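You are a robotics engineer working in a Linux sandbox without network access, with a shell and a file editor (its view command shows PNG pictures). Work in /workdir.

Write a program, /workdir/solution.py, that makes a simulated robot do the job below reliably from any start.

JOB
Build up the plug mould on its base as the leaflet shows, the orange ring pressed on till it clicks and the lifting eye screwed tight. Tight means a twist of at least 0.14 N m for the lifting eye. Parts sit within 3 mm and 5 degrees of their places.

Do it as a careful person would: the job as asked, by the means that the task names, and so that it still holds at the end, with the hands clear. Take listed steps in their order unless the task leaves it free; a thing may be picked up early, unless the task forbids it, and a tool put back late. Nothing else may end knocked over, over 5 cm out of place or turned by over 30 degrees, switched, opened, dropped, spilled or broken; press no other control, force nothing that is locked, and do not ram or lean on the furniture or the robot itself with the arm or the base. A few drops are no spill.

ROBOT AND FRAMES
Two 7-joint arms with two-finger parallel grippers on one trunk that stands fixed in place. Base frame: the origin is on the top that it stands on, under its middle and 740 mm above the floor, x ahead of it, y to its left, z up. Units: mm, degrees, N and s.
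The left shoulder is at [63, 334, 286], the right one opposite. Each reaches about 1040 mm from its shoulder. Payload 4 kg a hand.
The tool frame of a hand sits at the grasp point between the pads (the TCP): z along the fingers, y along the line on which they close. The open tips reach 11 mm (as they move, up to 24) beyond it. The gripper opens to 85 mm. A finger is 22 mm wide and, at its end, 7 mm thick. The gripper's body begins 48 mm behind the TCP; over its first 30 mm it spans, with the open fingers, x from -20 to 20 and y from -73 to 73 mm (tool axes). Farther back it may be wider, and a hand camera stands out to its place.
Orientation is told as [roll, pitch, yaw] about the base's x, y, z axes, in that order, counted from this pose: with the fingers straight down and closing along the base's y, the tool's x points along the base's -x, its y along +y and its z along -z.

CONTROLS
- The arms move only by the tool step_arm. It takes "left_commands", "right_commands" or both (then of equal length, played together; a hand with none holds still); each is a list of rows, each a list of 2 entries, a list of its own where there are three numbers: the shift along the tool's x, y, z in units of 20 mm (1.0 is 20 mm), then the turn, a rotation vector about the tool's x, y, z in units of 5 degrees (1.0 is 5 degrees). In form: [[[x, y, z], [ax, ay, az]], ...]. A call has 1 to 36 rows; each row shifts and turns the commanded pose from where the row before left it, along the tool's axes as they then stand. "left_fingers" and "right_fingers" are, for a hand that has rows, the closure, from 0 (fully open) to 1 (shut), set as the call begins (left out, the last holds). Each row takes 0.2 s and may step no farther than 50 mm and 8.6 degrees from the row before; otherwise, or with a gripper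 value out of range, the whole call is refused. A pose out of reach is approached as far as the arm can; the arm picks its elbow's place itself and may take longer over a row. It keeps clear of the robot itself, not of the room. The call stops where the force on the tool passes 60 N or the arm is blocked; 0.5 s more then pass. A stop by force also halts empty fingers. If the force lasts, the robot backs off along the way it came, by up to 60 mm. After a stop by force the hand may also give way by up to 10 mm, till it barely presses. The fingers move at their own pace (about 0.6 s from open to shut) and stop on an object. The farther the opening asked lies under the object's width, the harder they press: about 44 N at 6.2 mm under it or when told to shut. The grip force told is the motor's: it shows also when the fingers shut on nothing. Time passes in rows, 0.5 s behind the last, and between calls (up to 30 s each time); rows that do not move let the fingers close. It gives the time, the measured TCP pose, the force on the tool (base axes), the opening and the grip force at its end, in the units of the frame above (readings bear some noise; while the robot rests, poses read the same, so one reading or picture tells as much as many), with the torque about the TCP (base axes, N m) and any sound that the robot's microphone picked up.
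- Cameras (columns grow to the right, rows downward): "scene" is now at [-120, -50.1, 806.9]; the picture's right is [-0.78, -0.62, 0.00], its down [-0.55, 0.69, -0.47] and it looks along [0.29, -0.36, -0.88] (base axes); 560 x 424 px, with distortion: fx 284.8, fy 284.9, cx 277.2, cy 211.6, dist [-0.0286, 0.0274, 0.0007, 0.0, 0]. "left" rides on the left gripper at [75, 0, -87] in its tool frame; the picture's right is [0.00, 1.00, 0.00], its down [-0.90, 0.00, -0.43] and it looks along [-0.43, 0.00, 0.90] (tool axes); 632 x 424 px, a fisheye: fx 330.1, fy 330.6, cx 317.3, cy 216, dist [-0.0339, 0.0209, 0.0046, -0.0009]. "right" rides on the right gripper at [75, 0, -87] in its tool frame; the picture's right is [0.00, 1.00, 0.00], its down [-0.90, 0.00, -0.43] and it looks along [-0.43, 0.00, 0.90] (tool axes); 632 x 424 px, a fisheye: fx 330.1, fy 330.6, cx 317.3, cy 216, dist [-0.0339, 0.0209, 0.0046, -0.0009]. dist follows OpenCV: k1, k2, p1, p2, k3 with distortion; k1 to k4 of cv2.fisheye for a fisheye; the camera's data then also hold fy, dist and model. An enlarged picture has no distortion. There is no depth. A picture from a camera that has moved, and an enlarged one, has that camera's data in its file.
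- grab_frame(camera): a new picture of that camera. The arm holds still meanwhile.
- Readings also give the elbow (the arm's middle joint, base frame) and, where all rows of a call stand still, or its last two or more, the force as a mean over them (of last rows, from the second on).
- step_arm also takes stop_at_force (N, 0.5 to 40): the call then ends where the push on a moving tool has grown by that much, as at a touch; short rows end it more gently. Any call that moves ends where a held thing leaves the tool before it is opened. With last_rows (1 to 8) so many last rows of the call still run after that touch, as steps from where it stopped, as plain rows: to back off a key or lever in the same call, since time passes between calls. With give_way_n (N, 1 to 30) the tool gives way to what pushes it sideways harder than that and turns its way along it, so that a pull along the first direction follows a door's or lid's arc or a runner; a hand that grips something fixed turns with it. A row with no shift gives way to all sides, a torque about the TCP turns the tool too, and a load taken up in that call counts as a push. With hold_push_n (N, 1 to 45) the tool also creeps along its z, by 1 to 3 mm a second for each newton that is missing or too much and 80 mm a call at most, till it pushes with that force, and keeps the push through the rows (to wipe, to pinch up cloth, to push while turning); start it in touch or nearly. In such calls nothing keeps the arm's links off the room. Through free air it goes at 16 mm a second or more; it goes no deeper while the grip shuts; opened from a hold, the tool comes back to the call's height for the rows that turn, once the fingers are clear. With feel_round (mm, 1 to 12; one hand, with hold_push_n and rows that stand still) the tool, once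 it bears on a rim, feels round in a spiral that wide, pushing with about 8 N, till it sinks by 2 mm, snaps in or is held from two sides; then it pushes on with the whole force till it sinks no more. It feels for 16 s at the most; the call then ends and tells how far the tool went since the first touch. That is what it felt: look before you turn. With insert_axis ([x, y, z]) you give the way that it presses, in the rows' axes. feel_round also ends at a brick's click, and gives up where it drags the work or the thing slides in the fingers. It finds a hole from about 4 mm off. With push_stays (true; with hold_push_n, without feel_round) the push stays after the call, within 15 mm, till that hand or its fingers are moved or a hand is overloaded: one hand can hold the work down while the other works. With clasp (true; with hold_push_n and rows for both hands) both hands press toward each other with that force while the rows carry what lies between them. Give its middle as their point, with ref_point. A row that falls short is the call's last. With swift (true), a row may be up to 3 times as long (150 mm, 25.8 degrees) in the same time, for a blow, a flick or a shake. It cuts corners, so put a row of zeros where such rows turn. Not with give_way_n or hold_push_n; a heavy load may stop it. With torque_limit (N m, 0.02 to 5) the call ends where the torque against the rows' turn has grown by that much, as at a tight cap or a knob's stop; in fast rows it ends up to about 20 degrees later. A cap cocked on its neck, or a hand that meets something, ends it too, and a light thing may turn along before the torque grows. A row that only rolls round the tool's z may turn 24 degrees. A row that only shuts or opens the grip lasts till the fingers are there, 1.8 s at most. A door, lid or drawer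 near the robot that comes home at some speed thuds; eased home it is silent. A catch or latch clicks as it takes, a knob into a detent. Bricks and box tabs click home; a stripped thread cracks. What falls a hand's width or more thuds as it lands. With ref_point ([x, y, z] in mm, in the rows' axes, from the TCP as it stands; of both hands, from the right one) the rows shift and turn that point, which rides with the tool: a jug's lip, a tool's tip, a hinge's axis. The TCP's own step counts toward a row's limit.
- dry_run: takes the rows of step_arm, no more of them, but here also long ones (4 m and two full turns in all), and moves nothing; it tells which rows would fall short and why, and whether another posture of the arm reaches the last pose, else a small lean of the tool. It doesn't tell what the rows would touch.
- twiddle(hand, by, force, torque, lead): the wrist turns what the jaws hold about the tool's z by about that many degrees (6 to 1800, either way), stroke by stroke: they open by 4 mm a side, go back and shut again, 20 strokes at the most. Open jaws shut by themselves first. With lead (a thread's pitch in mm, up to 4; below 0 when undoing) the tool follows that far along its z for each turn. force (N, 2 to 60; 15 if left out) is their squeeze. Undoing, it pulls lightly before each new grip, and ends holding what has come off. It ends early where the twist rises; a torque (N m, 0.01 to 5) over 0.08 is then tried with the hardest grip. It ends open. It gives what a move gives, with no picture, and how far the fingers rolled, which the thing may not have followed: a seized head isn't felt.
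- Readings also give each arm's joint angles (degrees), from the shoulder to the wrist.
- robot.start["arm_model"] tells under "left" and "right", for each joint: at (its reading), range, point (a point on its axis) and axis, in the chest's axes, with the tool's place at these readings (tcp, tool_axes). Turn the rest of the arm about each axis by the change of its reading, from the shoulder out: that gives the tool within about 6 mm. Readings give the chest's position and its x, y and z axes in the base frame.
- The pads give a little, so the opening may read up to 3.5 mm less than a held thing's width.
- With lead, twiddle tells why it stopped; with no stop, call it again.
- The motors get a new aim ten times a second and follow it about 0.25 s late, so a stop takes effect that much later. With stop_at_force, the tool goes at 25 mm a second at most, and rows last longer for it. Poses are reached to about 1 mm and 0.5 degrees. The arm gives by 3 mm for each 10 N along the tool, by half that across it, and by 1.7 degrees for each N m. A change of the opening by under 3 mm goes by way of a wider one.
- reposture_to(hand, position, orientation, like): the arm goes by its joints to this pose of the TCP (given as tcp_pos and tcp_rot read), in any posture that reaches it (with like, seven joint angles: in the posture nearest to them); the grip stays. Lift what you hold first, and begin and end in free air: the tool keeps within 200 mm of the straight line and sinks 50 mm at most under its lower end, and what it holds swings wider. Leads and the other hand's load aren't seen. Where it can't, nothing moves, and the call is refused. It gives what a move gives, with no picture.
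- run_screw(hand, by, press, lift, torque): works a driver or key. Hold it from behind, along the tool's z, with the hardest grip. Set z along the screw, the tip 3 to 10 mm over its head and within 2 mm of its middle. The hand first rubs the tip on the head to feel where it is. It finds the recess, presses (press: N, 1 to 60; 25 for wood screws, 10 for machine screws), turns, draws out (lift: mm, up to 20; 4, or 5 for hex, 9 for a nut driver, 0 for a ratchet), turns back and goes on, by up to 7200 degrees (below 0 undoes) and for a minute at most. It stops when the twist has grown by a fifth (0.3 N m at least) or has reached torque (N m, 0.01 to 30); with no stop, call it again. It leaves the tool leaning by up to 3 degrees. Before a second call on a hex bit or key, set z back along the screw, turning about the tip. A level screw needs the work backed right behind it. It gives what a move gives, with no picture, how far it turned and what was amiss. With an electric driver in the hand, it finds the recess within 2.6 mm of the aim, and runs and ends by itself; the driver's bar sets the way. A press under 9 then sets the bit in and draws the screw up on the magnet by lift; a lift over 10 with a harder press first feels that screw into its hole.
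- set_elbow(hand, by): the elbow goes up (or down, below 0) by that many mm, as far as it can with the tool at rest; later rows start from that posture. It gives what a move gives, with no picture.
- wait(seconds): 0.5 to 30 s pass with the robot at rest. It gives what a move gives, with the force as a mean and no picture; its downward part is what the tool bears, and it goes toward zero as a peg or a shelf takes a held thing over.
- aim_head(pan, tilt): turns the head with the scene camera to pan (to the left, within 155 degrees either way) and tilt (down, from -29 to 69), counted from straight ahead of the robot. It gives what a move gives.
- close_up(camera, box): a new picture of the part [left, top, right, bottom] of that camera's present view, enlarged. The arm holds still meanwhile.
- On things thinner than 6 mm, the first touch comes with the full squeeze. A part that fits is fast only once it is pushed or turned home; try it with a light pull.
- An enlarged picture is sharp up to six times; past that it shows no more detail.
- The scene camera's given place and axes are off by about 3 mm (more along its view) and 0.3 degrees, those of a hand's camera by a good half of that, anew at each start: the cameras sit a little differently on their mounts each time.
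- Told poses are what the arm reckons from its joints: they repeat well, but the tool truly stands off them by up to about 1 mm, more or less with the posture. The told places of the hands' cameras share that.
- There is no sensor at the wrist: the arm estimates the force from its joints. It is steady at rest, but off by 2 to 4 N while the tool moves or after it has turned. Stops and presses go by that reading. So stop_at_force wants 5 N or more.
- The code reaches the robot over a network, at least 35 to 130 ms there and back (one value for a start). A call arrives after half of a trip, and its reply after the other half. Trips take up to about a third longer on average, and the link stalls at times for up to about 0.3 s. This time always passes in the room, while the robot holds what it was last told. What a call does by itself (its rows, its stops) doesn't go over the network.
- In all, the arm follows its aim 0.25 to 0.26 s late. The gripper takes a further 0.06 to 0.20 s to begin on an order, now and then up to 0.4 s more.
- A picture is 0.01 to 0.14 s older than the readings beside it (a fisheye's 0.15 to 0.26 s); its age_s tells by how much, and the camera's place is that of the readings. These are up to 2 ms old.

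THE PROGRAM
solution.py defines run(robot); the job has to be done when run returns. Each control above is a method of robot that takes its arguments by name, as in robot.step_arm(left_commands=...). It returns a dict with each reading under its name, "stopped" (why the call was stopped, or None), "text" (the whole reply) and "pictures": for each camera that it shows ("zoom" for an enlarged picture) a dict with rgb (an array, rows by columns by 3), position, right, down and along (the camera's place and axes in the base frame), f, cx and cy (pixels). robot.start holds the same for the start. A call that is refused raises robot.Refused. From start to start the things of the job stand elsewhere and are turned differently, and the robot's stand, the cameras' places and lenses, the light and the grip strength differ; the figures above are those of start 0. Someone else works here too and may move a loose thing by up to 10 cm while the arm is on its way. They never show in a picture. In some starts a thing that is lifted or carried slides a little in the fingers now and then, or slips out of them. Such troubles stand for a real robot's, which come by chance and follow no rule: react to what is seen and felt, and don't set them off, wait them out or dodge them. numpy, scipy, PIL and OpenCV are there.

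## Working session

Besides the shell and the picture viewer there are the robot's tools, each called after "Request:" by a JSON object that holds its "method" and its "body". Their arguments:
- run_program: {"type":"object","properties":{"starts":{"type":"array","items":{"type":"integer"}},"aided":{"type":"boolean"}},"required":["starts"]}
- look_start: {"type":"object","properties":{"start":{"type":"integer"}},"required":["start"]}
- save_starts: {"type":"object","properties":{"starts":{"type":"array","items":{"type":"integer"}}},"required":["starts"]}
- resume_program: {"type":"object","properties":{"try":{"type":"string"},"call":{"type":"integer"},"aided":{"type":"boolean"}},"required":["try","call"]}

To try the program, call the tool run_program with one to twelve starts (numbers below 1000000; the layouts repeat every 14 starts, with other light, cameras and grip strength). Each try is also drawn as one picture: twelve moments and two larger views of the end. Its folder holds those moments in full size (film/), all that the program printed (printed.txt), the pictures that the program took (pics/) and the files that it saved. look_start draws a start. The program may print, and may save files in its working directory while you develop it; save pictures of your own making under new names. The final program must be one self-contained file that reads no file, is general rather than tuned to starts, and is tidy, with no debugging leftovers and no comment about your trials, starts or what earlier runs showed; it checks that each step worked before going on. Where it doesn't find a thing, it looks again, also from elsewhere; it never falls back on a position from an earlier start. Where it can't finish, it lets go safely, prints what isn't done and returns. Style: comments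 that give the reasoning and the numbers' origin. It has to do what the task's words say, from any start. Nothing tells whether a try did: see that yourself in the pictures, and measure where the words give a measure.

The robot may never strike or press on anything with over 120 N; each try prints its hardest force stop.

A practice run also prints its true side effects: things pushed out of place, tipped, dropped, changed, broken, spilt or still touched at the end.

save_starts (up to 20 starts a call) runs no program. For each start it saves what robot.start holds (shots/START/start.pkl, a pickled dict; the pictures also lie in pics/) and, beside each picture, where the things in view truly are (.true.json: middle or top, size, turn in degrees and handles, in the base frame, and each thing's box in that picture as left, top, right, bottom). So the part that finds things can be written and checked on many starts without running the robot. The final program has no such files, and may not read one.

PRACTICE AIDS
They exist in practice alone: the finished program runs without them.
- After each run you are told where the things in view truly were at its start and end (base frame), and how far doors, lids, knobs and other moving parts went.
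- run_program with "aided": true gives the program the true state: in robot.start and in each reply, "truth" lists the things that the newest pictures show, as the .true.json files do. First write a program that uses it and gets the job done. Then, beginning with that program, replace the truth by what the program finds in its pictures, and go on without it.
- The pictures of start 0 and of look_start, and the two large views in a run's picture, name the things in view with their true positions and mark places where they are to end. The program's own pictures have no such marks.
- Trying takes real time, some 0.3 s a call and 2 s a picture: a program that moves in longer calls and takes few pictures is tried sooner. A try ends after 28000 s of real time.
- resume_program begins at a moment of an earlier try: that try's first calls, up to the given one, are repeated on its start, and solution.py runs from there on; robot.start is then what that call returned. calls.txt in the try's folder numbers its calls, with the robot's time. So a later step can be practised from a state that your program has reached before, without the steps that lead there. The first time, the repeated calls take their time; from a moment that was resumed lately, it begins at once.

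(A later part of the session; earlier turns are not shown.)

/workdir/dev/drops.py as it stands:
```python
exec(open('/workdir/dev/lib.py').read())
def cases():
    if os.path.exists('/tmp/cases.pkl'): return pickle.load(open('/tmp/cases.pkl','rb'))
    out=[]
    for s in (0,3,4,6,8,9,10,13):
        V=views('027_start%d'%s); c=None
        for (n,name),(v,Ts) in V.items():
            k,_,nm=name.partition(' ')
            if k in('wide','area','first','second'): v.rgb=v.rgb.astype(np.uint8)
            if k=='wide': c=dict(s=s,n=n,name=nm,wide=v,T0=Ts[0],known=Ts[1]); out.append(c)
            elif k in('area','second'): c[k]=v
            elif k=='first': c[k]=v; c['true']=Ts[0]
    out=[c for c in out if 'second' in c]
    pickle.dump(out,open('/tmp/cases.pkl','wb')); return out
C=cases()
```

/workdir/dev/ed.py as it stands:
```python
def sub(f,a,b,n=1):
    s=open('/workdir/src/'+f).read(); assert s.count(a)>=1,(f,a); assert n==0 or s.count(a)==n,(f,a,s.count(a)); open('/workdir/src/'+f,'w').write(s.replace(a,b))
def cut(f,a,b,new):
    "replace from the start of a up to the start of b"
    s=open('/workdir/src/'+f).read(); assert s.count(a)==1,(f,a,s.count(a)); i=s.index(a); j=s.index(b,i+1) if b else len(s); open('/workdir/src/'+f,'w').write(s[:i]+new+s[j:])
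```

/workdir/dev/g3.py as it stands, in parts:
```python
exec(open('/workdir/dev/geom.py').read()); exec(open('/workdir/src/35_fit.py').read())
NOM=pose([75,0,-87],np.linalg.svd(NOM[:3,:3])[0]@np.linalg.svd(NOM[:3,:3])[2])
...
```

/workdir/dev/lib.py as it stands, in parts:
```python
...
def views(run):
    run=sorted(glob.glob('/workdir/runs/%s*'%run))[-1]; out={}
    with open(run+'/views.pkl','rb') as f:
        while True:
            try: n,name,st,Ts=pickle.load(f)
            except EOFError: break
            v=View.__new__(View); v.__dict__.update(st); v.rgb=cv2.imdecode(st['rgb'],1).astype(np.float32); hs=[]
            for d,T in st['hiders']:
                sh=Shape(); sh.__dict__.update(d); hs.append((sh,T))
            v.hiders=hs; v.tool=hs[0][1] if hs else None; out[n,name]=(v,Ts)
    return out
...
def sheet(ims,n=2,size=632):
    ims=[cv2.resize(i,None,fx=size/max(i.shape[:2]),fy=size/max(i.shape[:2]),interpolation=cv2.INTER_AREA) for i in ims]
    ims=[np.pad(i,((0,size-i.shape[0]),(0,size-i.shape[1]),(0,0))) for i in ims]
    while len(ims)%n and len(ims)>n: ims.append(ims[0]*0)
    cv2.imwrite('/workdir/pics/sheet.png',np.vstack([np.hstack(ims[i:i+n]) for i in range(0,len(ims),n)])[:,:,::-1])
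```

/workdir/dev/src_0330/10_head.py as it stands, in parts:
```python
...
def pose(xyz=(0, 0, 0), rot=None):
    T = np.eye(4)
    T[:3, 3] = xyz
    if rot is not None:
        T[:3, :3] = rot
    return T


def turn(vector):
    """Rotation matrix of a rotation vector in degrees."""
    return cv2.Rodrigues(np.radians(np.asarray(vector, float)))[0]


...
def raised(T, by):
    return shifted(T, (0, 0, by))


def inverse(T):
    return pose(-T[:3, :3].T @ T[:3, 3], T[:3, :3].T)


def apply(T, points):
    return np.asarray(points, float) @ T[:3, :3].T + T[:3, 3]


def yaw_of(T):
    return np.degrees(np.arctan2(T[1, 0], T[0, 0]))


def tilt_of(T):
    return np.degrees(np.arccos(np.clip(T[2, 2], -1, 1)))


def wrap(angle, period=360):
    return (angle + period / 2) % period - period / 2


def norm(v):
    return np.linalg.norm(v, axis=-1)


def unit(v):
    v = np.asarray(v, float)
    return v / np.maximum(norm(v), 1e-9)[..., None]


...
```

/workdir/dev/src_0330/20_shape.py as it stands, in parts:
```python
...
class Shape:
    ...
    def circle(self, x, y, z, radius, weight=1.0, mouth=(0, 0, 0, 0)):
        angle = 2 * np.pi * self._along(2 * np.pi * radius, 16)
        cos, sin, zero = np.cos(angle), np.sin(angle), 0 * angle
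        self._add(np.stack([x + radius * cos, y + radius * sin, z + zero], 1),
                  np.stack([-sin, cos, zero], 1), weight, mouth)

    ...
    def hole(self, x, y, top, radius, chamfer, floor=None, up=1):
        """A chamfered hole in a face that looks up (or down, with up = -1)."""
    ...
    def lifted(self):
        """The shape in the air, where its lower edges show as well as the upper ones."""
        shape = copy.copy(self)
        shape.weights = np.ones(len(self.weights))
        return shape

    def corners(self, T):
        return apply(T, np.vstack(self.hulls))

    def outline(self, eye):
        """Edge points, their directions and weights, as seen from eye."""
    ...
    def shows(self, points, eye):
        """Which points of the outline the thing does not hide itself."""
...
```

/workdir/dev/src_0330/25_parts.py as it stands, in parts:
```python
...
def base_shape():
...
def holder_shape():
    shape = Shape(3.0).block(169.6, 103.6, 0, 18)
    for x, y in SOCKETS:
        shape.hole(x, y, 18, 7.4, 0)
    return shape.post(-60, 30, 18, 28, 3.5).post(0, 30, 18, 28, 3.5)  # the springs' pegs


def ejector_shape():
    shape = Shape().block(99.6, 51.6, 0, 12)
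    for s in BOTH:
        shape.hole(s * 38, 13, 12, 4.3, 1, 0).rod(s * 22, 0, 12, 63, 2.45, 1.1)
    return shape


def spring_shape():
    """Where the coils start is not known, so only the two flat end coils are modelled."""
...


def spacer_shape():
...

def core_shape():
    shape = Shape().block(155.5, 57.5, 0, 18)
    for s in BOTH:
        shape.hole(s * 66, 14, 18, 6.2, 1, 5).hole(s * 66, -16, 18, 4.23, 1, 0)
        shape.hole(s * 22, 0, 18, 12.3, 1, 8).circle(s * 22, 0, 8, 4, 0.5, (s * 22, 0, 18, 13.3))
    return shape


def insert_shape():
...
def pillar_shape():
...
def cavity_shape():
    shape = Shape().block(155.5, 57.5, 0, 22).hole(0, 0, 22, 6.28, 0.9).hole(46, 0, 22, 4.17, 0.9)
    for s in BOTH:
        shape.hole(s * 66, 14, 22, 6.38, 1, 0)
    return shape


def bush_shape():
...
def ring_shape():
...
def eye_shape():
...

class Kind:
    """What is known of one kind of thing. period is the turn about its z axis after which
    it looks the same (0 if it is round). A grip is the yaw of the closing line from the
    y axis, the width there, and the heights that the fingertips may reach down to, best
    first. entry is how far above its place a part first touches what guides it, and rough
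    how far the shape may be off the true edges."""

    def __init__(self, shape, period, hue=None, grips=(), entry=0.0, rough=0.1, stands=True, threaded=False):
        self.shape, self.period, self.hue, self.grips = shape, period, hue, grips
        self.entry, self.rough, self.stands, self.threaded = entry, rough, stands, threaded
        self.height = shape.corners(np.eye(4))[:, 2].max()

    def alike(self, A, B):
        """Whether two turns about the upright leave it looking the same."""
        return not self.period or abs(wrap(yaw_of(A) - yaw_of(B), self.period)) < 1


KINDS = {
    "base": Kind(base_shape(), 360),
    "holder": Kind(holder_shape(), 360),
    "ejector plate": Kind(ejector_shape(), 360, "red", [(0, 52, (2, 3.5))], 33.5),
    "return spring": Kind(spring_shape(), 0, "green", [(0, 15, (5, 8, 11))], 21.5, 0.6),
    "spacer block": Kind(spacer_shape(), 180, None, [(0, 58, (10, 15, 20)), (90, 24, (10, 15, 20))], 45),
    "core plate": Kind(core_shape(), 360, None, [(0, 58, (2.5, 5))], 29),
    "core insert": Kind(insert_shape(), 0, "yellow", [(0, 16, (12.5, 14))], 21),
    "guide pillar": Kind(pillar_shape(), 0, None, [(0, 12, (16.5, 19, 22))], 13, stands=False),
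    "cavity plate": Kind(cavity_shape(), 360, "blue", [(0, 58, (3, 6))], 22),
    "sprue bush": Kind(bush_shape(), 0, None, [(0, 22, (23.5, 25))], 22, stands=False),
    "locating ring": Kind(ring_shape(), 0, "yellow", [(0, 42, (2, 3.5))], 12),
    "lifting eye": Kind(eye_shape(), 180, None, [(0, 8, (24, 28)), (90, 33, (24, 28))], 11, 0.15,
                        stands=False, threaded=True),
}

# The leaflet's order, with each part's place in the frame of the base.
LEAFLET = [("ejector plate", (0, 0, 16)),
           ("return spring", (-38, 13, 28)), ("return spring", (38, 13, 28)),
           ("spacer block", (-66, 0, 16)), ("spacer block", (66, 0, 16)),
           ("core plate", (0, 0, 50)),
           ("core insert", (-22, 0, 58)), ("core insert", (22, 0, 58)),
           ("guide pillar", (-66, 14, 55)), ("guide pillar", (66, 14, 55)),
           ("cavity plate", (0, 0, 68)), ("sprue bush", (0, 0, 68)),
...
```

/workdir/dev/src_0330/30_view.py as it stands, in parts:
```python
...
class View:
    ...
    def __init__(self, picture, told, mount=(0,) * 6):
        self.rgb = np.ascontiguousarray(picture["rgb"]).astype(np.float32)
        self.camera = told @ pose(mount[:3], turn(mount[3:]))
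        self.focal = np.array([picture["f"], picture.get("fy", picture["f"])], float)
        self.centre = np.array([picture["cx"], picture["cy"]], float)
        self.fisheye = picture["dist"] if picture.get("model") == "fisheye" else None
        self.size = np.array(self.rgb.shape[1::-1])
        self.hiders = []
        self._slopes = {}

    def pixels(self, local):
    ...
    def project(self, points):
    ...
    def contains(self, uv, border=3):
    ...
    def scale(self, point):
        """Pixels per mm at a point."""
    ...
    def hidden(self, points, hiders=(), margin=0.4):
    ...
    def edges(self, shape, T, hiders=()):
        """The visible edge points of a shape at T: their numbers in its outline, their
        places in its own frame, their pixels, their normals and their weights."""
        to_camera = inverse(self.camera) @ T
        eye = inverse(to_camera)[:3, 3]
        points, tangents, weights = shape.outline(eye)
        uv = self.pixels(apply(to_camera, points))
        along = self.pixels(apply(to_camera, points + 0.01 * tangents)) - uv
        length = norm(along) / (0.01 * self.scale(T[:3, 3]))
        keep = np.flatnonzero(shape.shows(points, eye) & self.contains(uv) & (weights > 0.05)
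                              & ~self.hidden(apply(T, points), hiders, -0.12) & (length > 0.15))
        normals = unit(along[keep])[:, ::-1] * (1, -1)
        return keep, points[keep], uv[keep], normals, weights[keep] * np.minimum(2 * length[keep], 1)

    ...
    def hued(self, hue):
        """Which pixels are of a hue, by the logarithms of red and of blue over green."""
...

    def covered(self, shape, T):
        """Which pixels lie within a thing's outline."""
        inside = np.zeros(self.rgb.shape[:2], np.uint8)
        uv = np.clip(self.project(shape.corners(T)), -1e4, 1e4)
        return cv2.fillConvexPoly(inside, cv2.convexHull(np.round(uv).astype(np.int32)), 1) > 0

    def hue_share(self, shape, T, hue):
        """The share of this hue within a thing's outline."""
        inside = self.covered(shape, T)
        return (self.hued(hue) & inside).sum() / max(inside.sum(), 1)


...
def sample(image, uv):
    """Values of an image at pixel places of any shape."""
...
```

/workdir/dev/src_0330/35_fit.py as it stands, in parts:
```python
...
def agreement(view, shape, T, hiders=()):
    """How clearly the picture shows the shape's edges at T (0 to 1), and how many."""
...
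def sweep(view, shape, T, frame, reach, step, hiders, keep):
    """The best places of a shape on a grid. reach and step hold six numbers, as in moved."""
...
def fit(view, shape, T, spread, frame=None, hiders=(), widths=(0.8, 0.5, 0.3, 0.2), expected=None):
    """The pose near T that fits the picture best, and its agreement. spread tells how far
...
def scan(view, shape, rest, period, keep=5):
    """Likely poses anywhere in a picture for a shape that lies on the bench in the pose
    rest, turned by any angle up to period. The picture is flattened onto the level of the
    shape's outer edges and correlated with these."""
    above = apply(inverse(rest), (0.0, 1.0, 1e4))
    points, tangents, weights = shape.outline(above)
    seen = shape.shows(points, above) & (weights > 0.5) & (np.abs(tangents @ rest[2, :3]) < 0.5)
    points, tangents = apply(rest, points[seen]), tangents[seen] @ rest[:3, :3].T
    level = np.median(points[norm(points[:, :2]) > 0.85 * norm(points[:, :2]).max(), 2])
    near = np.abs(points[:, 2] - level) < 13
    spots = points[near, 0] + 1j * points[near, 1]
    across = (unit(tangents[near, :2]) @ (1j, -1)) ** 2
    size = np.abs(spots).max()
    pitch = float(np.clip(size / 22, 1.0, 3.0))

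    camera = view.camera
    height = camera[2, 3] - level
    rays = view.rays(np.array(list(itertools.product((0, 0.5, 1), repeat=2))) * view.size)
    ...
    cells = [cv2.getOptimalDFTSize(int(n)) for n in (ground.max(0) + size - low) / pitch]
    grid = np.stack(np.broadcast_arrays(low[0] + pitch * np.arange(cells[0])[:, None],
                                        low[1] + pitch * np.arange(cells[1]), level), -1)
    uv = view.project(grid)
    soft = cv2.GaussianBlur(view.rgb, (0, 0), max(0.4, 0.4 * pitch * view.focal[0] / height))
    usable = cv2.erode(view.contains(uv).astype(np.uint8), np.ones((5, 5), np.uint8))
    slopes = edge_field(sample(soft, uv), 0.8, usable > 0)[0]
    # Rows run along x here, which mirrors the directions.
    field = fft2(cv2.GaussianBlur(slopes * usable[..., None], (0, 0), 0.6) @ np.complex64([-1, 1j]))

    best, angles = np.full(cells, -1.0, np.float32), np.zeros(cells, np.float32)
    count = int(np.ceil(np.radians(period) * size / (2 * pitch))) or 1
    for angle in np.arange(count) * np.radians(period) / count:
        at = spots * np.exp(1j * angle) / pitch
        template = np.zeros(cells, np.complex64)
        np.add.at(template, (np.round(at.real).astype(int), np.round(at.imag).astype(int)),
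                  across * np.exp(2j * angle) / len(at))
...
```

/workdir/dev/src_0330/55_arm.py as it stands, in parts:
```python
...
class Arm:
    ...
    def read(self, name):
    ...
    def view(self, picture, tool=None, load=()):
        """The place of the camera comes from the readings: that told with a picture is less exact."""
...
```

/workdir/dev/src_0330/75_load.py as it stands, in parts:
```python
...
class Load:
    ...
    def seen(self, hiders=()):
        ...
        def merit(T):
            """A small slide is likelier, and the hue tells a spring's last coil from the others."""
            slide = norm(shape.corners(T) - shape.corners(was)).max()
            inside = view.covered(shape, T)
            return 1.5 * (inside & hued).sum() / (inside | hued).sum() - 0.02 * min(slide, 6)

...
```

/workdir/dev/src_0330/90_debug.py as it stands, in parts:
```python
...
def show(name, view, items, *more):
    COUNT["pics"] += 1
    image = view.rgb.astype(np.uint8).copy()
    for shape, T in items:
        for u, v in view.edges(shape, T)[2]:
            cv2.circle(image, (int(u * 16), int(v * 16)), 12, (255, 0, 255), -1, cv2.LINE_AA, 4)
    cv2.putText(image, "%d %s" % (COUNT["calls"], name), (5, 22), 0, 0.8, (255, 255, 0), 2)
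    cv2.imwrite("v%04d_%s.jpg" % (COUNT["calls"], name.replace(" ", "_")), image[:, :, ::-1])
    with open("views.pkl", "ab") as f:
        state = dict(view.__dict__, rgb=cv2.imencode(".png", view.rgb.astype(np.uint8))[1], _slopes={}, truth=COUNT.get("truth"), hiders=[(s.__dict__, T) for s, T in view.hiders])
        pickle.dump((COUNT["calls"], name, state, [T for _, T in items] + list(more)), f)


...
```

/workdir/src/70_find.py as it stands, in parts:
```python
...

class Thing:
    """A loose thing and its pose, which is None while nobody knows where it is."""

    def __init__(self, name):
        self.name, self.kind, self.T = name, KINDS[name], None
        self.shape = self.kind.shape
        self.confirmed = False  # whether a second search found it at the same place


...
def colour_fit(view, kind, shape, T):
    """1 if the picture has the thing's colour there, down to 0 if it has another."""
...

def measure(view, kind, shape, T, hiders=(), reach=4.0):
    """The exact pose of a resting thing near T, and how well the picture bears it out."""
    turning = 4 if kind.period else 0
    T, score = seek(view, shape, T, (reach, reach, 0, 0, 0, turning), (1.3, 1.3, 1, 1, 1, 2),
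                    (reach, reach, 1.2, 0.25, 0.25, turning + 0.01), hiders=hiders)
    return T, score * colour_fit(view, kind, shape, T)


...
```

View /workdir/pics/sheet.png

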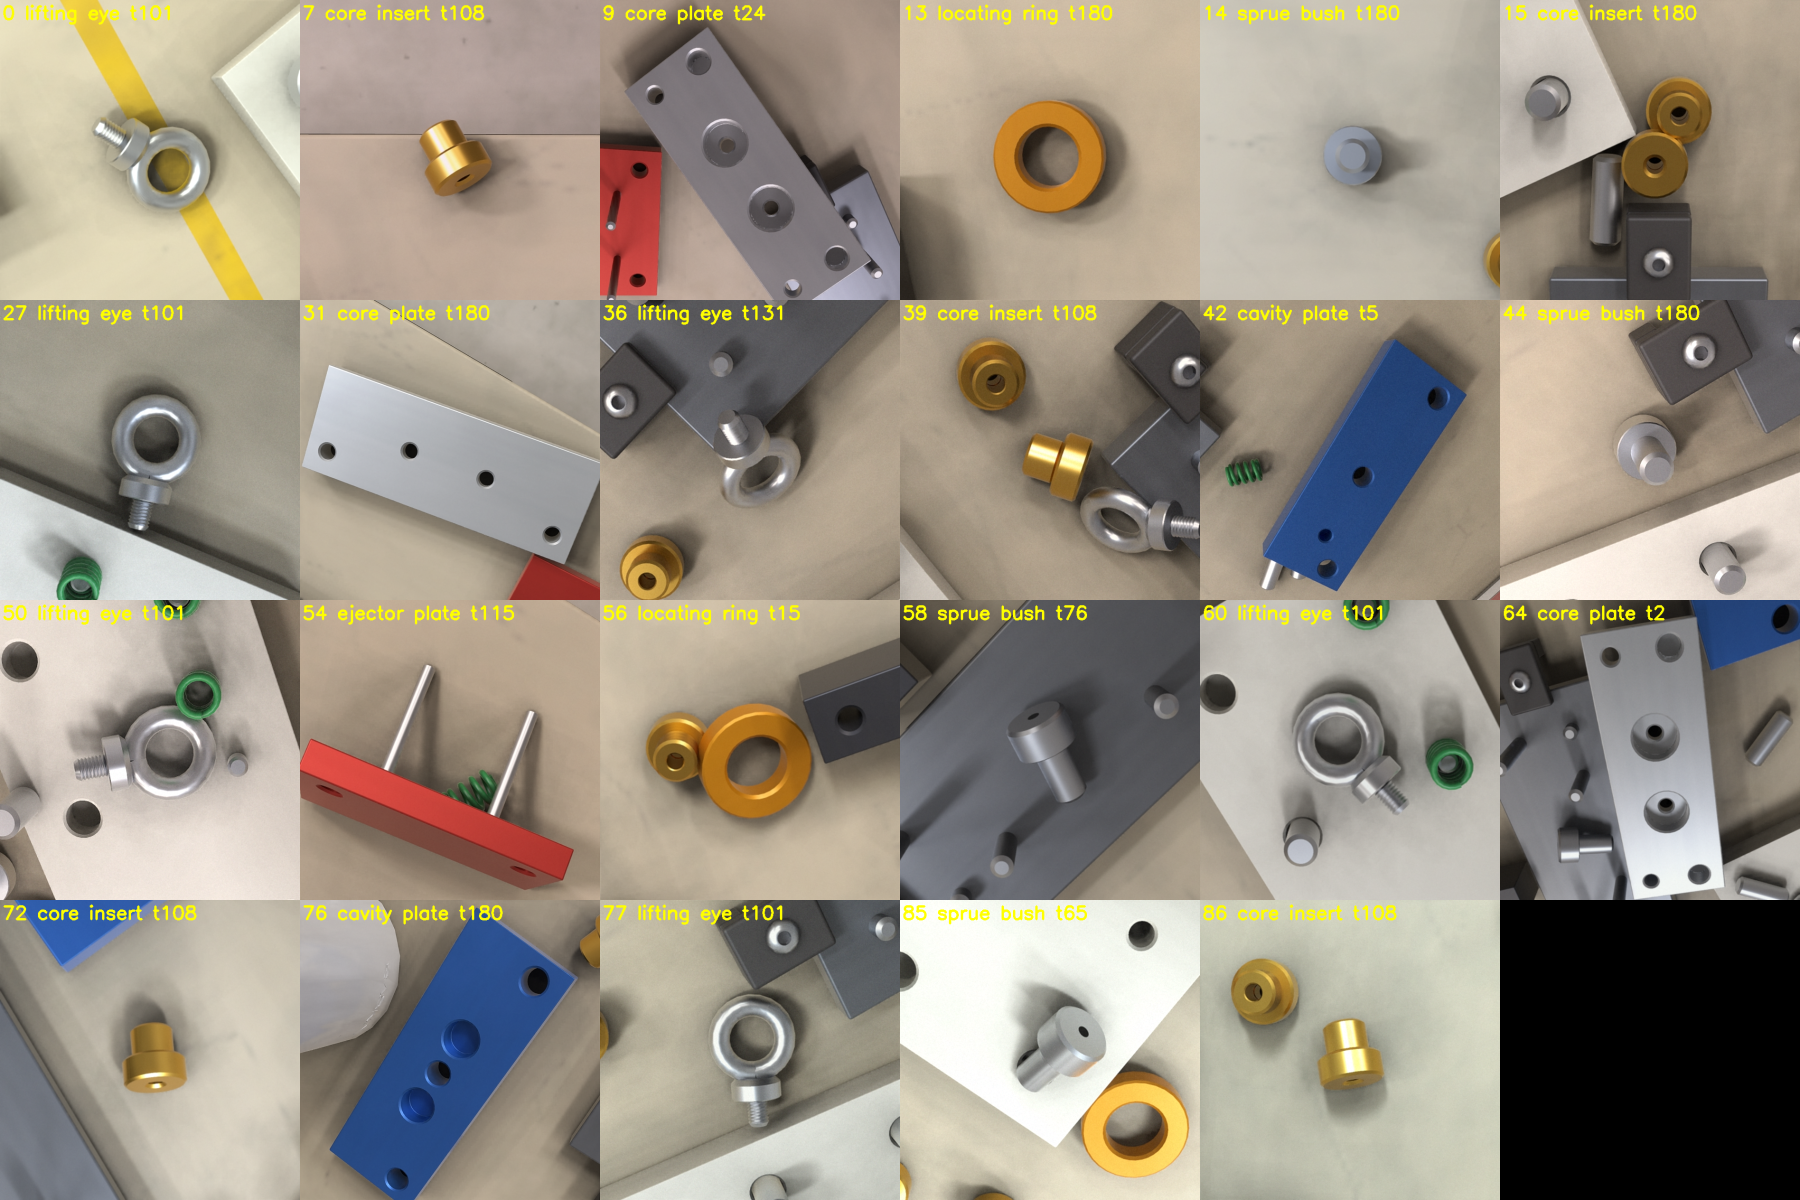

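```bash
cd /workdir && cat > /tmp/e.py <<'EOF'
exec(open('/workdir/dev/ed.py').read())
sub('25_parts.py','''        shape.hole(s * 22, 0, 18, 12.3, 1, 8).circle(s * 22, 0, 8, 4, 0.5, (s * 22, 0, 18, 13.3))
''','''        shape.hole(s * 22, 0, 18, 12.3, 1, 8).circle(s * 22, 0, 8, 4, 0.5, (s * 22, 0, 18, 13.3))
        shape.hole(s * 66, -16, 0, 4.23, 1, up=-1).hole(s * 22, 0, 0, 3.6, 1, up=-1)
''')
sub('25_parts.py','''        shape.hole(s * 66, 14, 22, 6.38, 1, 0)
    return shape
''','''        shape.hole(s * 66, 14, 22, 6.38, 1, 0).hole(s * 66, 14, 0, 6.38, 1, up=-1)
        shape.hole(s * 22, 0, 0, 9, 1, up=-1)
    return shape.hole(0, 0, 0, 6.28, 0.9, up=-1)
''')
cut('25_parts.py','class Kind:','# The leaflet\'s order','''class Kind:
    """What is known of one kind of thing.

    period: the turn about its z axis after which it looks the same (0 if it is round).
    grips: the yaw of the closing line from the y axis, the width there, and the heights
        that the fingertips may reach down to, best first.
    entry: how far above its place a part first touches what guides it.
    rough: how far the shape may be off the true edges.
    falls: the turns from upright in which it can come to rest.
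    waists: yaw, width, bottom and top of the stretches where it is widest.
    """

    def __init__(self, shape, period, hue=None, grips=(), entry=0.0, falls=(), waists=(), rough=0.1,
                 stands=True, reversible=False, threaded=False):
        self.shape, self.period, self.hue, self.grips, self.entry = shape, period, hue, grips, entry
        self.falls, self.waists, self.rough = falls, waists, rough
        self.stands, self.reversible, self.threaded = stands, reversible, threaded
        self.size = np.ptp(shape.corners(np.eye(4)), axis=0)
        self.height = shape.corners(np.eye(4))[:, 2].max()
        self.middle = np.array([0, 0, self.height / 2])

    def alike(self, A, B):
        """Whether two turns about the upright leave it looking the same."""
        return not self.period or abs(wrap(yaw_of(A) - yaw_of(B), self.period)) < 1

    def rested(self, fall):
        """Its pose after a turn, on the bench and with its middle over the origin."""
        T = pose(rot=turn(fall)) @ pose(-self.middle)
        return raised(T, -self.shape.corners(T)[:, 2].min())


SIDE, OVER = (0, 90, 0), (0, 180, 0)

KINDS = {
    "base": Kind(base_shape(), 360),
    "holder": Kind(holder_shape(), 360),
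    "ejector plate": Kind(ejector_shape(), 360, "red", [(0, 52, (2, 3.5))], 33.5,
                          [SIDE], [(0, 52, 0, 12)]),
    "return spring": Kind(spring_shape(), 0, "green", [(0, 15, (5, 8, 11))], 21.5,
                          [SIDE], [(0, 15, 1, 21)], rough=0.6, reversible=True),
    "spacer block": Kind(spacer_shape(), 180, None, [(0, 58, (10, 15, 20)), (90, 24, (10, 15, 20))], 45,
                         [SIDE, (90, 0, 0)], [(0, 58, 0, 34), (90, 24, 0, 34)], reversible=True),
    "core plate": Kind(core_shape(), 360, None, [(0, 58, (2.5, 5))], 29, [OVER], [(0, 58, 0, 18)]),
    "core insert": Kind(insert_shape(), 0, "yellow", [(0, 16, (12.5, 14))], 21,
                        [(0, 108, 0), OVER], [(0, 24, 1, 9)]),
    "guide pillar": Kind(pillar_shape(), 0, None, [(0, 12, (16.5, 19, 22))], 13,
                         [SIDE], [(0, 12, 2, 32)], stands=False, reversible=True),
    "cavity plate": Kind(cavity_shape(), 360, "blue", [(0, 58, (3, 6))], 22, [OVER], [(0, 58, 0, 22)]),
    "sprue bush": Kind(bush_shape(), 0, None, [(0, 22, (23.5, 25))], 22,
                       [(0, 76, 0), OVER], [(0, 22, 22, 33)], stands=False),
    "locating ring": Kind(ring_shape(), 0, "yellow", [(0, 42, (2, 3.5))], 12,
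                          [SIDE], [(0, 42, 1, 10)], reversible=True),
    "lifting eye": Kind(eye_shape(), 180, None, [(0, 8, (24, 28)), (90, 33, (24, 28))], 11,
                        [(101, 0, 0)], [(90, 33, 31.5, 35.5)], rough=0.15, stands=False, threaded=True),
}

''')
sub('70_find.py','''def measure(view''','''def sightline(view, kind, T):
    """A frame in a part's middle whose z axis points away from the camera."""
    middle = apply(T, kind.middle)
    along = unit(middle - view.camera[:3, 3])
    right = unit(np.cross(view.camera[:3, 1], along))
    return pose(middle, np.column_stack([right, np.cross(along, right), along]))


def support(view, kind, T, hiders):
    """How well a picture bears out a fallen part. A few edges can match by chance, so the
    score sinks with the share of them that is hidden."""
    shape = kind.shape.lifted()
    score, seen = agreement(view, shape, T, hiders)
    eye = apply(inverse(T), view.camera[:3, 3])
    points, _, weights = shape.outline(eye)
    share = seen / weights[shape.shows(points, eye)].sum()
    return score * min(share / 0.7, 1) * colour_fit(view, kind, shape, T)


def refit(view, kind, T, hiders, widths):
    """Fits a fallen part freely. One picture tells its distance only by its size."""
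    T, _ = fit(view, kind.shape.lifted(), T, (4, 4, 12, 12, 12, 12), sightline(view, kind, T), hiders, widths)
    return support(view, kind, T, hiders), T


def tumbles(view, kind, hiders):
    """Where a picture may show a part that has fallen, any way up, onto the bench or onto
    something else; the likeliest first."""
    found = []
    for fall, level in itertools.product([(0, 0, 0), *kind.falls], (0, 20, 45, 70)):
        rest = raised(kind.rested(fall), level)
        seeds = scan(view, kind.shape.lifted(), rest, 360 if abs(rest[2, 2]) < 0.99 else kind.period, 4)
        found += [refit(view, kind, T, hiders, (2.5, 1.5, 1, 0.6)) for T in seeds]
    return sorted(found, key=lambda f: -f[0])


def measure(view''')
EOF
python3 /tmp/e.py && python3 build.py && cat > dev/t_tumble.py <<'EOF'
exec(open('/workdir/dev/drops.py').read())
import time
from multiprocessing import Pool
cv2.setNumThreads(1)
def prep(c):
    for k in('wide','area','first','second'): c[k].rgb=c[k].rgb.astype(np.float32)
    return KINDS[c['name']],[(KINDS[n].shape,T) for n,T in c['known']],np.array(c['true']['centre'])
def one(i):
    c=C[i]; kind,hid,mid=prep(c); t=time.time(); v=c['area']
    F=tumbles(v,kind,hid); uv=v.project(mid); sc=v.scale(mid)
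    def off(T): return norm(v.project(apply(T,kind.middle))-uv)/sc
    good=[(r,s,T) for r,(s,T) in enumerate(F) if off(T)<3]
    bad=[s for s,T in F if off(T)>=3]
    print(i,c['name'],'t%d'%c['true']['tilt'],'z%.0f'%mid[2],'' if v.contains(uv,20) else 'OUT','|',*['r%d %.2f t%.0f dz%.0f;'%(r,s,tilt_of(T),apply(T,kind.middle)[2]-mid[2]) for r,s,T in good[:1]],'bad',np.round(bad[:2],2),'%.0fs'%(time.time()-t),flush=True)
    return F
if __name__=='__main__':
    I=[int(a) for a in sys.argv[1:]] or range(len(C))
    with Pool(2) as p: R=p.map(one,I,1)
    if len(sys.argv)==1: pickle.dump(R,open('/tmp/tumbles.pkl','wb'))
EOF
time python3 dev/t_tumble.py | sort -n
```

```text
2078 lines
0 lifting eye t101 z8  | r0 0.63 t102 dz-4; bad [0.52 0.48] 6s
2 return spring t90 z25  | r0 0.29 t15 dz25; bad [0.28 0.22] 3s
4 core insert t0 z11  | r0 0.94 t177 dz-7; bad [0.46 0.45] 6s
6 return spring t0 z29  | r0 0.84 t12 dz12; bad [0.32 0.14] 3s
7 core insert t108 z10 OUT | bad [0.89 0.57] 7s
8 sprue bush t0 z35  | r0 0.71 t3 dz2; bad [0.44 0.42] 8s
9 core plate t24 z40  | r0 0.74 t24 dz0; bad [0.51 0.43] 7s
11 return spring t0 z29  | r0 0.96 t5 dz-8; bad [0.91 0.85] 3s
12 core insert t0 z11  | r0 0.93 t175 dz-9; bad [0.92 0.87] 7s
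13 locating ring t180 z6  | r0 0.95 t1 dz0; bad [0.51 0.26] 5s
14 sprue bush t180 z17 OUT | bad [0.41 0.38] 7s
15 core insert t180 z11  | r0 0.83 t178 dz6; bad [0.77 0.76] 6s
16 lifting eye t0 z44  | bad [0.52 0.49] 6s
19 return spring t0 z27  | r0 0.96 t10 dz-8; bad [0.12 0.03] 3s
20 cavity plate t0 z11  | r0 0.90 t4 dz-0; bad [0.42 0.39] 5s
21 core plate t0 z9  | r0 0.90 t178 dz2; bad [0.42 0.4 ] 7s
24 core insert t0 z27  | r0 0.89 t178 dz-7; bad [0.79 0.77] 6s
26 return spring t0 z27  | r0 0.74 t6 dz10; bad [0.11 0.  ] 3s
27 lifting eye t101 z8  | r1 0.42 t106 dz20; bad [0.52 0.4 ] 6s
28 sprue bush t0 z35  | r0 0.78 t2 dz1; bad [0.53 0.49] 7s
29 locating ring t0 z6  | r0 0.95 t3 dz3; bad [0.58 0.47] 5s
30 return spring t90 z25  | r0 0.27 t76 dz20; bad [0.02 0.  ] 3s
31 core plate t180 z9  | r0 0.94 t179 dz0; bad [0.42 0.24] 8s
32 return spring t90 z7 OUT | bad [0.81 0.63] 3s
33 return spring t0 z29  | r0 0.93 t1 dz-10; bad [0.17 0.08] 3s
34 sprue bush t0 z35  | r0 0.81 t4 dz1; bad [0.43 0.37] 8s
35 core insert t0 z11  | r0 0.91 t168 dz-8; bad [0.86 0.83] 6s
36 lifting eye t131 z18  | r7 0.39 t128 dz-15; bad [0.47 0.44] 6s
38 locating ring t0 z6  | r0 0.97 t2 dz2; bad [0.55 0.36] 5s
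39 core insert t108 z10  | bad [0.89 0.88] 6s
42 cavity plate t5 z18  | r0 0.89 t5 dz0; bad [0.5 0.4] 6s
43 ejector plate t0 z32  | r0 0.86 t0 dz1; bad [0.45 0.43] 4s
44 sprue bush t180 z17  | r0 0.80 t180 dz-4; bad [0.46 0.45] 7s
46 core insert t0 z11  | r0 0.92 t178 dz-5; bad [0.87 0.87] 6s
48 locating ring t0 z6  | r0 0.95 t1 dz4; bad [0.51 0.31] 5s
49 return spring t0 z29  | r1 0.74 t14 dz-3; bad [0.77 0.  ] 3s
50 lifting eye t101 z26  | bad [0.55 0.53] 6s
51 return spring t0 z29  | r0 0.63 t15 dz1; bad [0.38 0.  ] 3s
53 core plate t0 z9  | r0 0.68 t179 dz-0; bad [0.55 0.39] 7s
54 ejector plate t115 z15  | r15 0.09 t3 dz42; bad [0.4 0.4] 4s
55 core insert t0 z11  | r0 0.95 t179 dz-8; bad [0.9 0.9] 6s
56 locating ring t15 z11  | r0 0.90 t3 dz-1; bad [0.49 0.42] 4s
58 sprue bush t76 z26  | r0 0.60 t78 dz-7; bad [0.45 0.43] 7s
60 lifting eye t101 z26  | bad [0.55 0.53] 5s
62 return spring t90 z7 OUT | bad [0.65 0.11] 2s
63 cavity plate t0 z11  | r0 0.95 t1 dz0; bad [0.42 0.41] 4s
64 core plate t2 z26  | r0 0.87 t179 dz-0; bad [0.49 0.45] 5s
65 core insert t0 z11  | r1 0.87 t1 dz-4; bad [0.9  0.71] 4s
66 return spring t90 z7  | r5 0.17 t89 dz-6; bad [0.55 0.24] 2s
68 sprue bush t0 z35  | r0 0.85 t2 dz-2; bad [0.45 0.39] 6s
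69 locating ring t0 z6  | r0 0.97 t4 dz1; bad [0.39 0.39] 3s
71 return spring t0 z29  | r0 0.94 t2 dz-7; bad [0.38 0.37] 2s
72 core insert t108 z10  | r1 0.54 t156 dz83; bad [0.56 0.52] 6s
73 lifting eye t0 z33  | r5 0.17 t112 dz10; bad [0.26 0.26] 5s
75 ejector plate t0 z32  | r0 0.87 t0 dz-0; bad [0.44 0.4 ] 3s
76 cavity plate t180 z11  | r0 0.89 t180 dz0; bad [0.42 0.39] 4s
77 lifting eye t101 z8  | r7 0.44 t93 dz-20; bad [0.65 0.62] 4s
78 return spring t0 z29  | r0 0.95 t7 dz-7; bad [0.29 0.13] 2s
79 core insert t0 z11  | r0 0.93 t179 dz-4; bad [0.82 0.82] 4s
80 locating ring t0 z6  | r0 0.95 t2 dz4; bad [0.55 0.55] 3s
83 return spring t90 z25  | bad [0.76 0.75] 2s
85 sprue bush t65 z26  | bad [0.67 0.67] 4s
86 core insert t108 z10  | bad [0.86 0.85] 4s
87 core plate t0 z9  | r0 0.78 t1 dz2; bad [0.48 0.37] 4s
88 cavity plate t0 z11  | r0 0.94 t1 dz1; bad [0.38 0.37] 3smultiprocessing.pool.RemoteTraceback: 
"""
Traceback (most recent call last):
  File "/workdir/dev/t_tumble.py", line 10, in one
    F=tumbles(v,kind,hid); uv=v.project(mid); sc=v.scale(mid)
  File "<string>", line 1334, in tumbles
  File "<string>", line 710, in scan
ValueError: zero-size array to reduction operation maximum which has no identity
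"""

The above exception was the direct cause of the following exception:

Traceback (most recent call last):
  File "/workdir/dev/t_tumble.py", line 18, in <module>
    with Pool(2) as p: R=p.map(one,I,1)
                         ~~~~~^^^^^^^^^
ValueError: zero-size array to reduction operation maximum which has no identity

real	2m37.905s
user	4m58.479s
sys	0m2.696s
```

```bash
cd /workdir && cat > /tmp/a.py <<'EOF'
exec(open('/workdir/dev/drops.py').read())
ims=[]
for i,k in [(2,'second'),(30,'second'),(32,'second'),(62,'second'),(66,'second'),(83,'second'),(19,'second'),(49,'second')]:
    v=C[i][k]; u=v.project(np.array(C[i]['true']['centre'])).astype(int); r=int(18*v.scale(np.array(C[i]['true']['centre'])))
    ims.append(v.rgb[max(u[1]-r,0):u[1]+r,max(u[0]-r,0):u[0]+r]); print(C[i]['true'])
ims=[cv2.resize(i,(400,400),interpolation=cv2.INTER_CUBIC) for i in ims]
sheet(ims,4,400)
EOF
python3 /tmp/a.py
```

```text
{'name': 'return spring', 'centre': [151.0, -213.0, 25.0], 'size': [15.0, 15.0, 22.0], 'yaw': 60.0, 'tilt': 90, 'foot_top_z': [15.0, 35.0]}
{'name': 'return spring', 'centre': [135.0, -210.0, 25.0], 'size': [15.0, 15.0, 22.0], 'yaw': 94.0, 'tilt': 90, 'foot_top_z': [15.0, 35.0]}
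{'name': 'return spring', 'centre': [520.0, -444.0, 7.0], 'size': [15.0, 15.0, 22.0], 'yaw': 10.0, 'tilt': 90, 'foot_top_z': [-3.0, 17.0]}
{'name': 'return spring', 'centre': [568.0, -518.0, 7.0], 'size': [15.0, 15.0, 22.0], 'yaw': 23.0, 'tilt': 90, 'foot_top_z': [-3.0, 17.0]}
{'name': 'return spring', 'centre': [215.0, -168.0, 7.0], 'size': [15.0, 15.0, 22.0], 'yaw': 62.0, 'tilt': 90, 'foot_top_z': [-3.0, 17.0]}
{'name': 'return spring', 'centre': [136.0, -174.0, 25.0], 'size': [15.0, 15.0, 22.0], 'yaw': -174.0, 'tilt': 90, 'foot_top_z': [15.0, 35.0]}
{'name': 'return spring', 'centre': [240.0, -340.0, 27.0], 'size': [15.0, 15.0, 22.0], 'yaw': 133.0, 'tilt': 0, 'foot_top_z': [16.0, 38.0]}
{'name': 'return spring', 'centre': [102.0, -176.0, 29.0], 'size': [15.0, 15.0, 22.0], 'yaw': 72.0, 'tilt': 0, 'foot_top_z': [18.0, 40.0]}
```

View /workdir/pics/sheet.png

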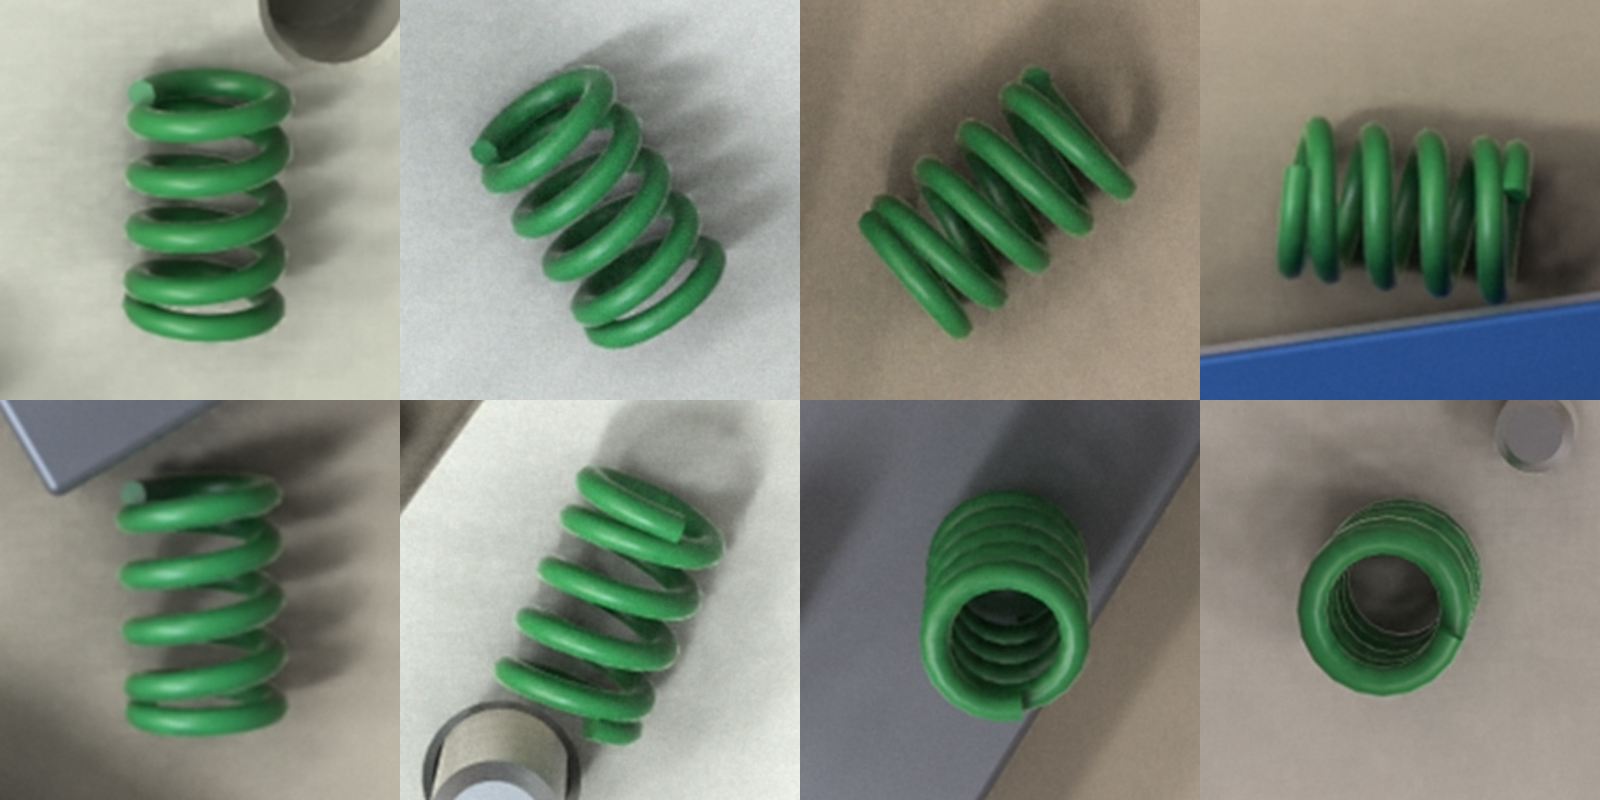

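```bash
cd /workdir && cat > /tmp/e.py <<'EOF'
exec(open('/workdir/dev/ed.py').read())
sub('35_fit.py','''    level = np.median(points[norm(points[:, :2]) > 0.85 * norm(points[:, :2]).max(), 2])
''','''    outer = np.sort(points[norm(points[:, :2]) > 0.85 * norm(points[:, :2]).max(), 2])
    level = outer[len(outer) * 2 // 3]
''')
sub('30_view.py','''    def covered(self''','''    def silhouette(self, hue, gap):
        """The same view with only the patches of a hue in it, closed over gaps (in pixels)."""
        view = copy.copy(self)
        disc = cv2.getStructuringElement(cv2.MORPH_ELLIPSE, (int(gap) | 1,) * 2)
        patches = cv2.morphologyEx(self.hued(hue).astype(np.uint8), cv2.MORPH_CLOSE, disc)
        view.rgb = np.float32([(120, 120, 120), (20, 120, 40)])[patches]
        view._slopes = {}
        return view

    def covered(self''')
EOF
python3 /tmp/e.py && python3 build.py && cat > /tmp/a.py <<'EOF'
exec(open('/workdir/dev/t_tumble.py').read().split("if __name__")[0])
for i,c in enumerate(C):
    if not 40<c['true']['tilt']<150 or c['name']=='ejector plate': continue
    kind,hid,mid=prep(c); v=c['area']; uv=v.project(mid); sc=v.scale(mid)
    if not v.contains(uv,20): continue
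    if kind.rough>.5: v=v.silhouette('green',12*sc)
    out=[]
    for fall in kind.falls[:1]:
      for level in (0,20):
        S=scan(v,kind.shape.lifted(),raised(kind.rested(fall),level),360,40)
        d=[norm(v.project(apply(T,kind.middle))-uv)/sc for T in S]; r=int(np.argmin(d))
        s,T=refit(v,kind,S[r],hid,(2.5,1.5,1,.6))
        out.append('rank %d off %.0f -> %.2f t%.0f dz %.0f'%(r,d[r],s,tilt_of(T),apply(T,kind.middle)[2]-mid[2]))
    print(i,c['name'],c['true']['tilt'],mid[2],out,'view %.0f'%np.degrees(np.arccos(-unit(mid-v.camera[:3,3])[2])))
EOF
python3 /tmp/a.py
```

```text
2088 lines
0 lifting eye 101 8.0 ['rank 1 off 6 -> 0.52 t99 dz -10', 'rank 0 off 5 -> 0.50 t100 dz -9'] view 16
2 return spring 90 25.0 ['rank 1 off 4 -> 0.00 t90 dz -18', 'rank 1 off 1 -> 0.12 t91 dz -12'] view 6
3 spacer block 90 12.0 ['rank 0 off 2 -> 0.93 t88 dz -1', 'rank 0 off 2 -> 0.93 t88 dz -1'] view 6
5 guide pillar 90 6.0 ['rank 1 off 4 -> 0.49 t88 dz 0', 'rank 3 off 3 -> 0.47 t90 dz 1'] view 11
10 guide pillar 90 6.0 ['rank 0 off 2 -> 0.65 t93 dz 1', 'rank 0 off 1 -> 0.65 t92 dz 2'] view 4
25 guide pillar 90 22.0 ['rank 2 off 1 -> 0.00 t90 dz -16', 'rank 0 off 1 -> 0.15 t90 dz -8'] view 2
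27 lifting eye 101 8.0 ['rank 0 off 2 -> 0.50 t104 dz -3', 'rank 0 off 2 -> 0.43 t103 dz 16'] view 13
30 return spring 90 25.0 ['rank 1 off 4 -> 0.00 t90 dz -18', 'rank 2 off 3 -> 0.00 t90 dz -57'] view 2
36 lifting eye 131 18.0 ['rank 0 off 1 -> 0.62 t131 dz -4', 'rank 0 off 2 -> 0.45 t125 dz -19'] view 11
37 guide pillar 90 6.0 ['rank 0 off 7 -> 0.52 t91 dz 4', 'rank 0 off 7 -> 0.52 t92 dz 4'] view 5
39 core insert 108 10.0 ['rank 5 off 2 -> 0.67 t108 dz -3', 'rank 9 off 5 -> 0.28 t123 dz -23'] view 3
47 guide pillar 90 6.0 ['rank 0 off 1 -> 0.63 t94 dz 5', 'rank 0 off 2 -> 0.64 t94 dz 5'] view 3
50 lifting eye 101 26.0 ['rank 5 off 1 -> 0.00 t90 dz -25', 'rank 9 off 1 -> 0.29 t89 dz -5'] view 8
58 sprue bush 76 26.0 ['rank 4 off 2 -> 0.58 t79 dz -8', 'rank 2 off 1 -> 0.60 t78 dz -7'] view 5
60 lifting eye 101 26.0 ['rank 0 off 7 -> 0.00 t99 dz -29', 'rank 3 off 8 -> 0.00 t104 dz -21'] view 6
61 guide pillar 90 6.0 ['rank 5 off 5 -> 0.50 t98 dz -7', 'rank 2 off 5 -> 0.50 t99 dz -8'] view 13
66 return spring 90 7.0 ['rank 1 off 4 -> 0.41 t90 dz -69', 'rank 0 off 1 -> 0.33 t98 dz -10'] view 5
72 core insert 108 10.0 ['rank 10 off 4 -> 0.68 t109 dz -7', 'rank 7 off 4 -> 0.68 t109 dz -7'] view 19
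77 lifting eye 101 8.0 ['rank 1 off 1 -> 0.55 t102 dz -8', 'rank 0 off 0 -> 0.55 t102 dz -7'] view 4
81 spacer block 90 12.0 ['rank 3 off 6 -> 0.58 t83 dz 0', 'rank 5 off 5 -> 0.59 t84 dz 1'] view 23
82 guide pillar 90 6.0 ['rank 0 off 1 -> 0.48 t89 dz 0', 'rank 0 off 3 -> 0.49 t93 dz 17'] view 5
83 return spring 90 25.0 ['rank 2 off 3 -> 0.00 t90 dz -18', 'rank 1 off 1 -> 0.00 t91 dz -17'] view 3
84 guide pillar 90 6.0 ['rank 2 off 1 -> 0.46 t99 dz 15', 'rank 3 off 2 -> 0.43 t83 dz 11'] view 6
85 sprue bush 65 26.0 ['rank 7 off 2 -> 0.67 t64 dz -3', 'rank 5 off 4 -> 0.66 t64 dz -3'] view 4
86 core insert 108 10.0 ['rank 26 off 5 -> 0.17 t101 dz -25', 'rank 22 off 6 -> 0.27 t107 dz -40'] view 17
```

```bash
cd /workdir && cat > /tmp/e.py <<'EOF'
exec(open('/workdir/dev/ed.py').read())
sub('30_view.py','''        self.hiders = []
''','''        self.hiders = []
        self.blank = np.zeros(self.rgb.shape[:2], np.float32)  # 1 where edges do not count
''')
sub('30_view.py','''                              & ~self.hidden(apply(T, points), hiders, -0.12) & (length > 0.15))
''','''                              & ~self.hidden(apply(T, points), hiders, -0.12) & (length > 0.15)
                              & (sample(self.blank, uv) < 0.5))
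''')
sub('30_view.py','''    def covered(self, shape, T):
        """Which pixels lie within a thing's outline."""
        inside = np.zeros(self.rgb.shape[:2], np.uint8)
        uv = np.clip(self.project(shape.corners(T)), -1e4, 1e4)
''','''    def without(self, things):
        """The same view with known things taken out: all their edges, and the whole of their
        small pieces, which shine and mirror."""
        view = copy.copy(self)
        view.hiders, blank = [*self.hiders, *things], np.zeros(self.rgb.shape[:2], np.uint8)
        for shape, T in things:
            scale = self.scale(T[:3, 3])
            _, _, uv, normals, _ = self.edges(shape, T)
            along = 0.9 * shape.spacing * scale * normals[:, ::-1] * (1, -1)
            cv2.polylines(blank, np.int32(np.stack([uv - along, uv + along], 1)), False, 1, int(2 * scale) + 1)
            for hull in shape.hulls:
                if np.ptp(hull[:, :2], axis=0).max() < 36:
                    blank |= self.covered(apply(T, hull))
        view.blank = np.float32(blank)
        return view

    def covered(self, corners):
        """Which pixels lie within the outline of some points."""
        inside = np.zeros(self.rgb.shape[:2], np.uint8)
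        uv = np.clip(self.project(corners), -1e4, 1e4)
''')
sub('30_view.py','inside = self.covered(shape, T)','inside = self.covered(shape.corners(T))')
sub('75_load.py','inside = view.covered(shape, T)','inside = view.covered(shape.corners(T))')
sub('30_view.py','''        patches = cv2.morphologyEx(self.hued(hue).astype(np.uint8), cv2.MORPH_CLOSE, disc)''','''        patches = cv2.morphologyEx(np.uint8(self.hued(hue) & (self.blank < 0.5)), cv2.MORPH_CLOSE, disc)''')
sub('35_fit.py','''    field = fft2(cv2.GaussianBlur(slopes * usable[..., None], (0, 0), 0.6) @ np.complex64([-1, 1j]))''','''    slopes *= (usable * (1 - sample(view.blank, uv)))[..., None]
    field = fft2(cv2.GaussianBlur(slopes, (0, 0), 0.6) @ np.complex64([-1, 1j]))''')
cut('70_find.py','def support(','def measure(view','''def prepared(view, kind, known):
    """A view in which to look for a fallen part. How a spring's coils look depends on how
    it has rolled, so only its silhouette is kept."""
    view = view.without(known)
    if kind.rough > 0.5:
        view = view.silhouette(kind.hue, 9 * view.focal[0] / view.camera[2, 3])
    return view


def support(view, kind, T):
    """How well a picture bears out a fallen part. A few edges can match by chance, so the
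    score sinks with the share of them that is hidden."""
    shape = kind.shape.lifted()
    score, seen = agreement(view, shape, T)
    eye = apply(inverse(T), view.camera[:3, 3])
    points, _, weights = shape.outline(eye)
    share = seen / weights[shape.shows(points, eye)].sum()
    return score * min(share / 0.6, 1) * colour_fit(view, kind, shape, T)


def tumbles(view, kind):
    """Where a picture may show a part that has fallen, any way up, onto the bench or onto
    something else; the likeliest first. One picture tells the distance only by the size."""
    shape, found = kind.shape.lifted(), []
    for fall, level in itertools.product([(0, 0, 0), *kind.falls], LEVELS):
        rest = raised(kind.rested(fall), level)
        for T in scan(view, shape, rest, 360 if abs(rest[2, 2]) < 0.99 else kind.period, 3):
            for T in sweep(view, shape, T, pose(apply(T, kind.middle)), (6, 6, 0, 0, 0, 12),
                           (1.5, 1.5, 1, 1, 1, 4), (), 1):
                T, _ = fit(view, shape, T, (4, 4, kind.size.max() / 20, 12, 12, 12),
                           sightline(view, kind, T), widths=(2, 1.2, 0.7, 0.4))
                found.append((support(view, kind, T), T))
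    return sorted(found, key=lambda f: -f[0])


''')
sub('70_find.py','class Thing:','''LEVELS = (0, 17, 32, 50, 68, 90)  # the tops of the bench, the holder and the mould's layers


class Thing:''')
EOF
python3 /tmp/e.py && python3 build.py && sed -i "s/v.hiders=hs;/v.hiders=hs; v.blank=np.zeros(v.rgb.shape[:2],np.float32);/" dev/lib.py && rm /tmp/cases.pkl && sed -i "s/v=c\['area'\]\$/v=prepared(c['area'],kind,hid)/; s/F=tumbles(v,kind,hid)/F=tumbles(v,kind)/" dev/t_tumble.py && sed -i 's/views.pkl", "ab") as f:/&/; s/_slopes={}, truth/_slopes={}, blank=None, truth/' src/90_debug.py && time python3 dev/t_tumble.py | sort -n
```

```text
2117 lines
Still running in the background as job /tmp/bash_jobs.1000/a58662ec0e7b (pid 6003).
```

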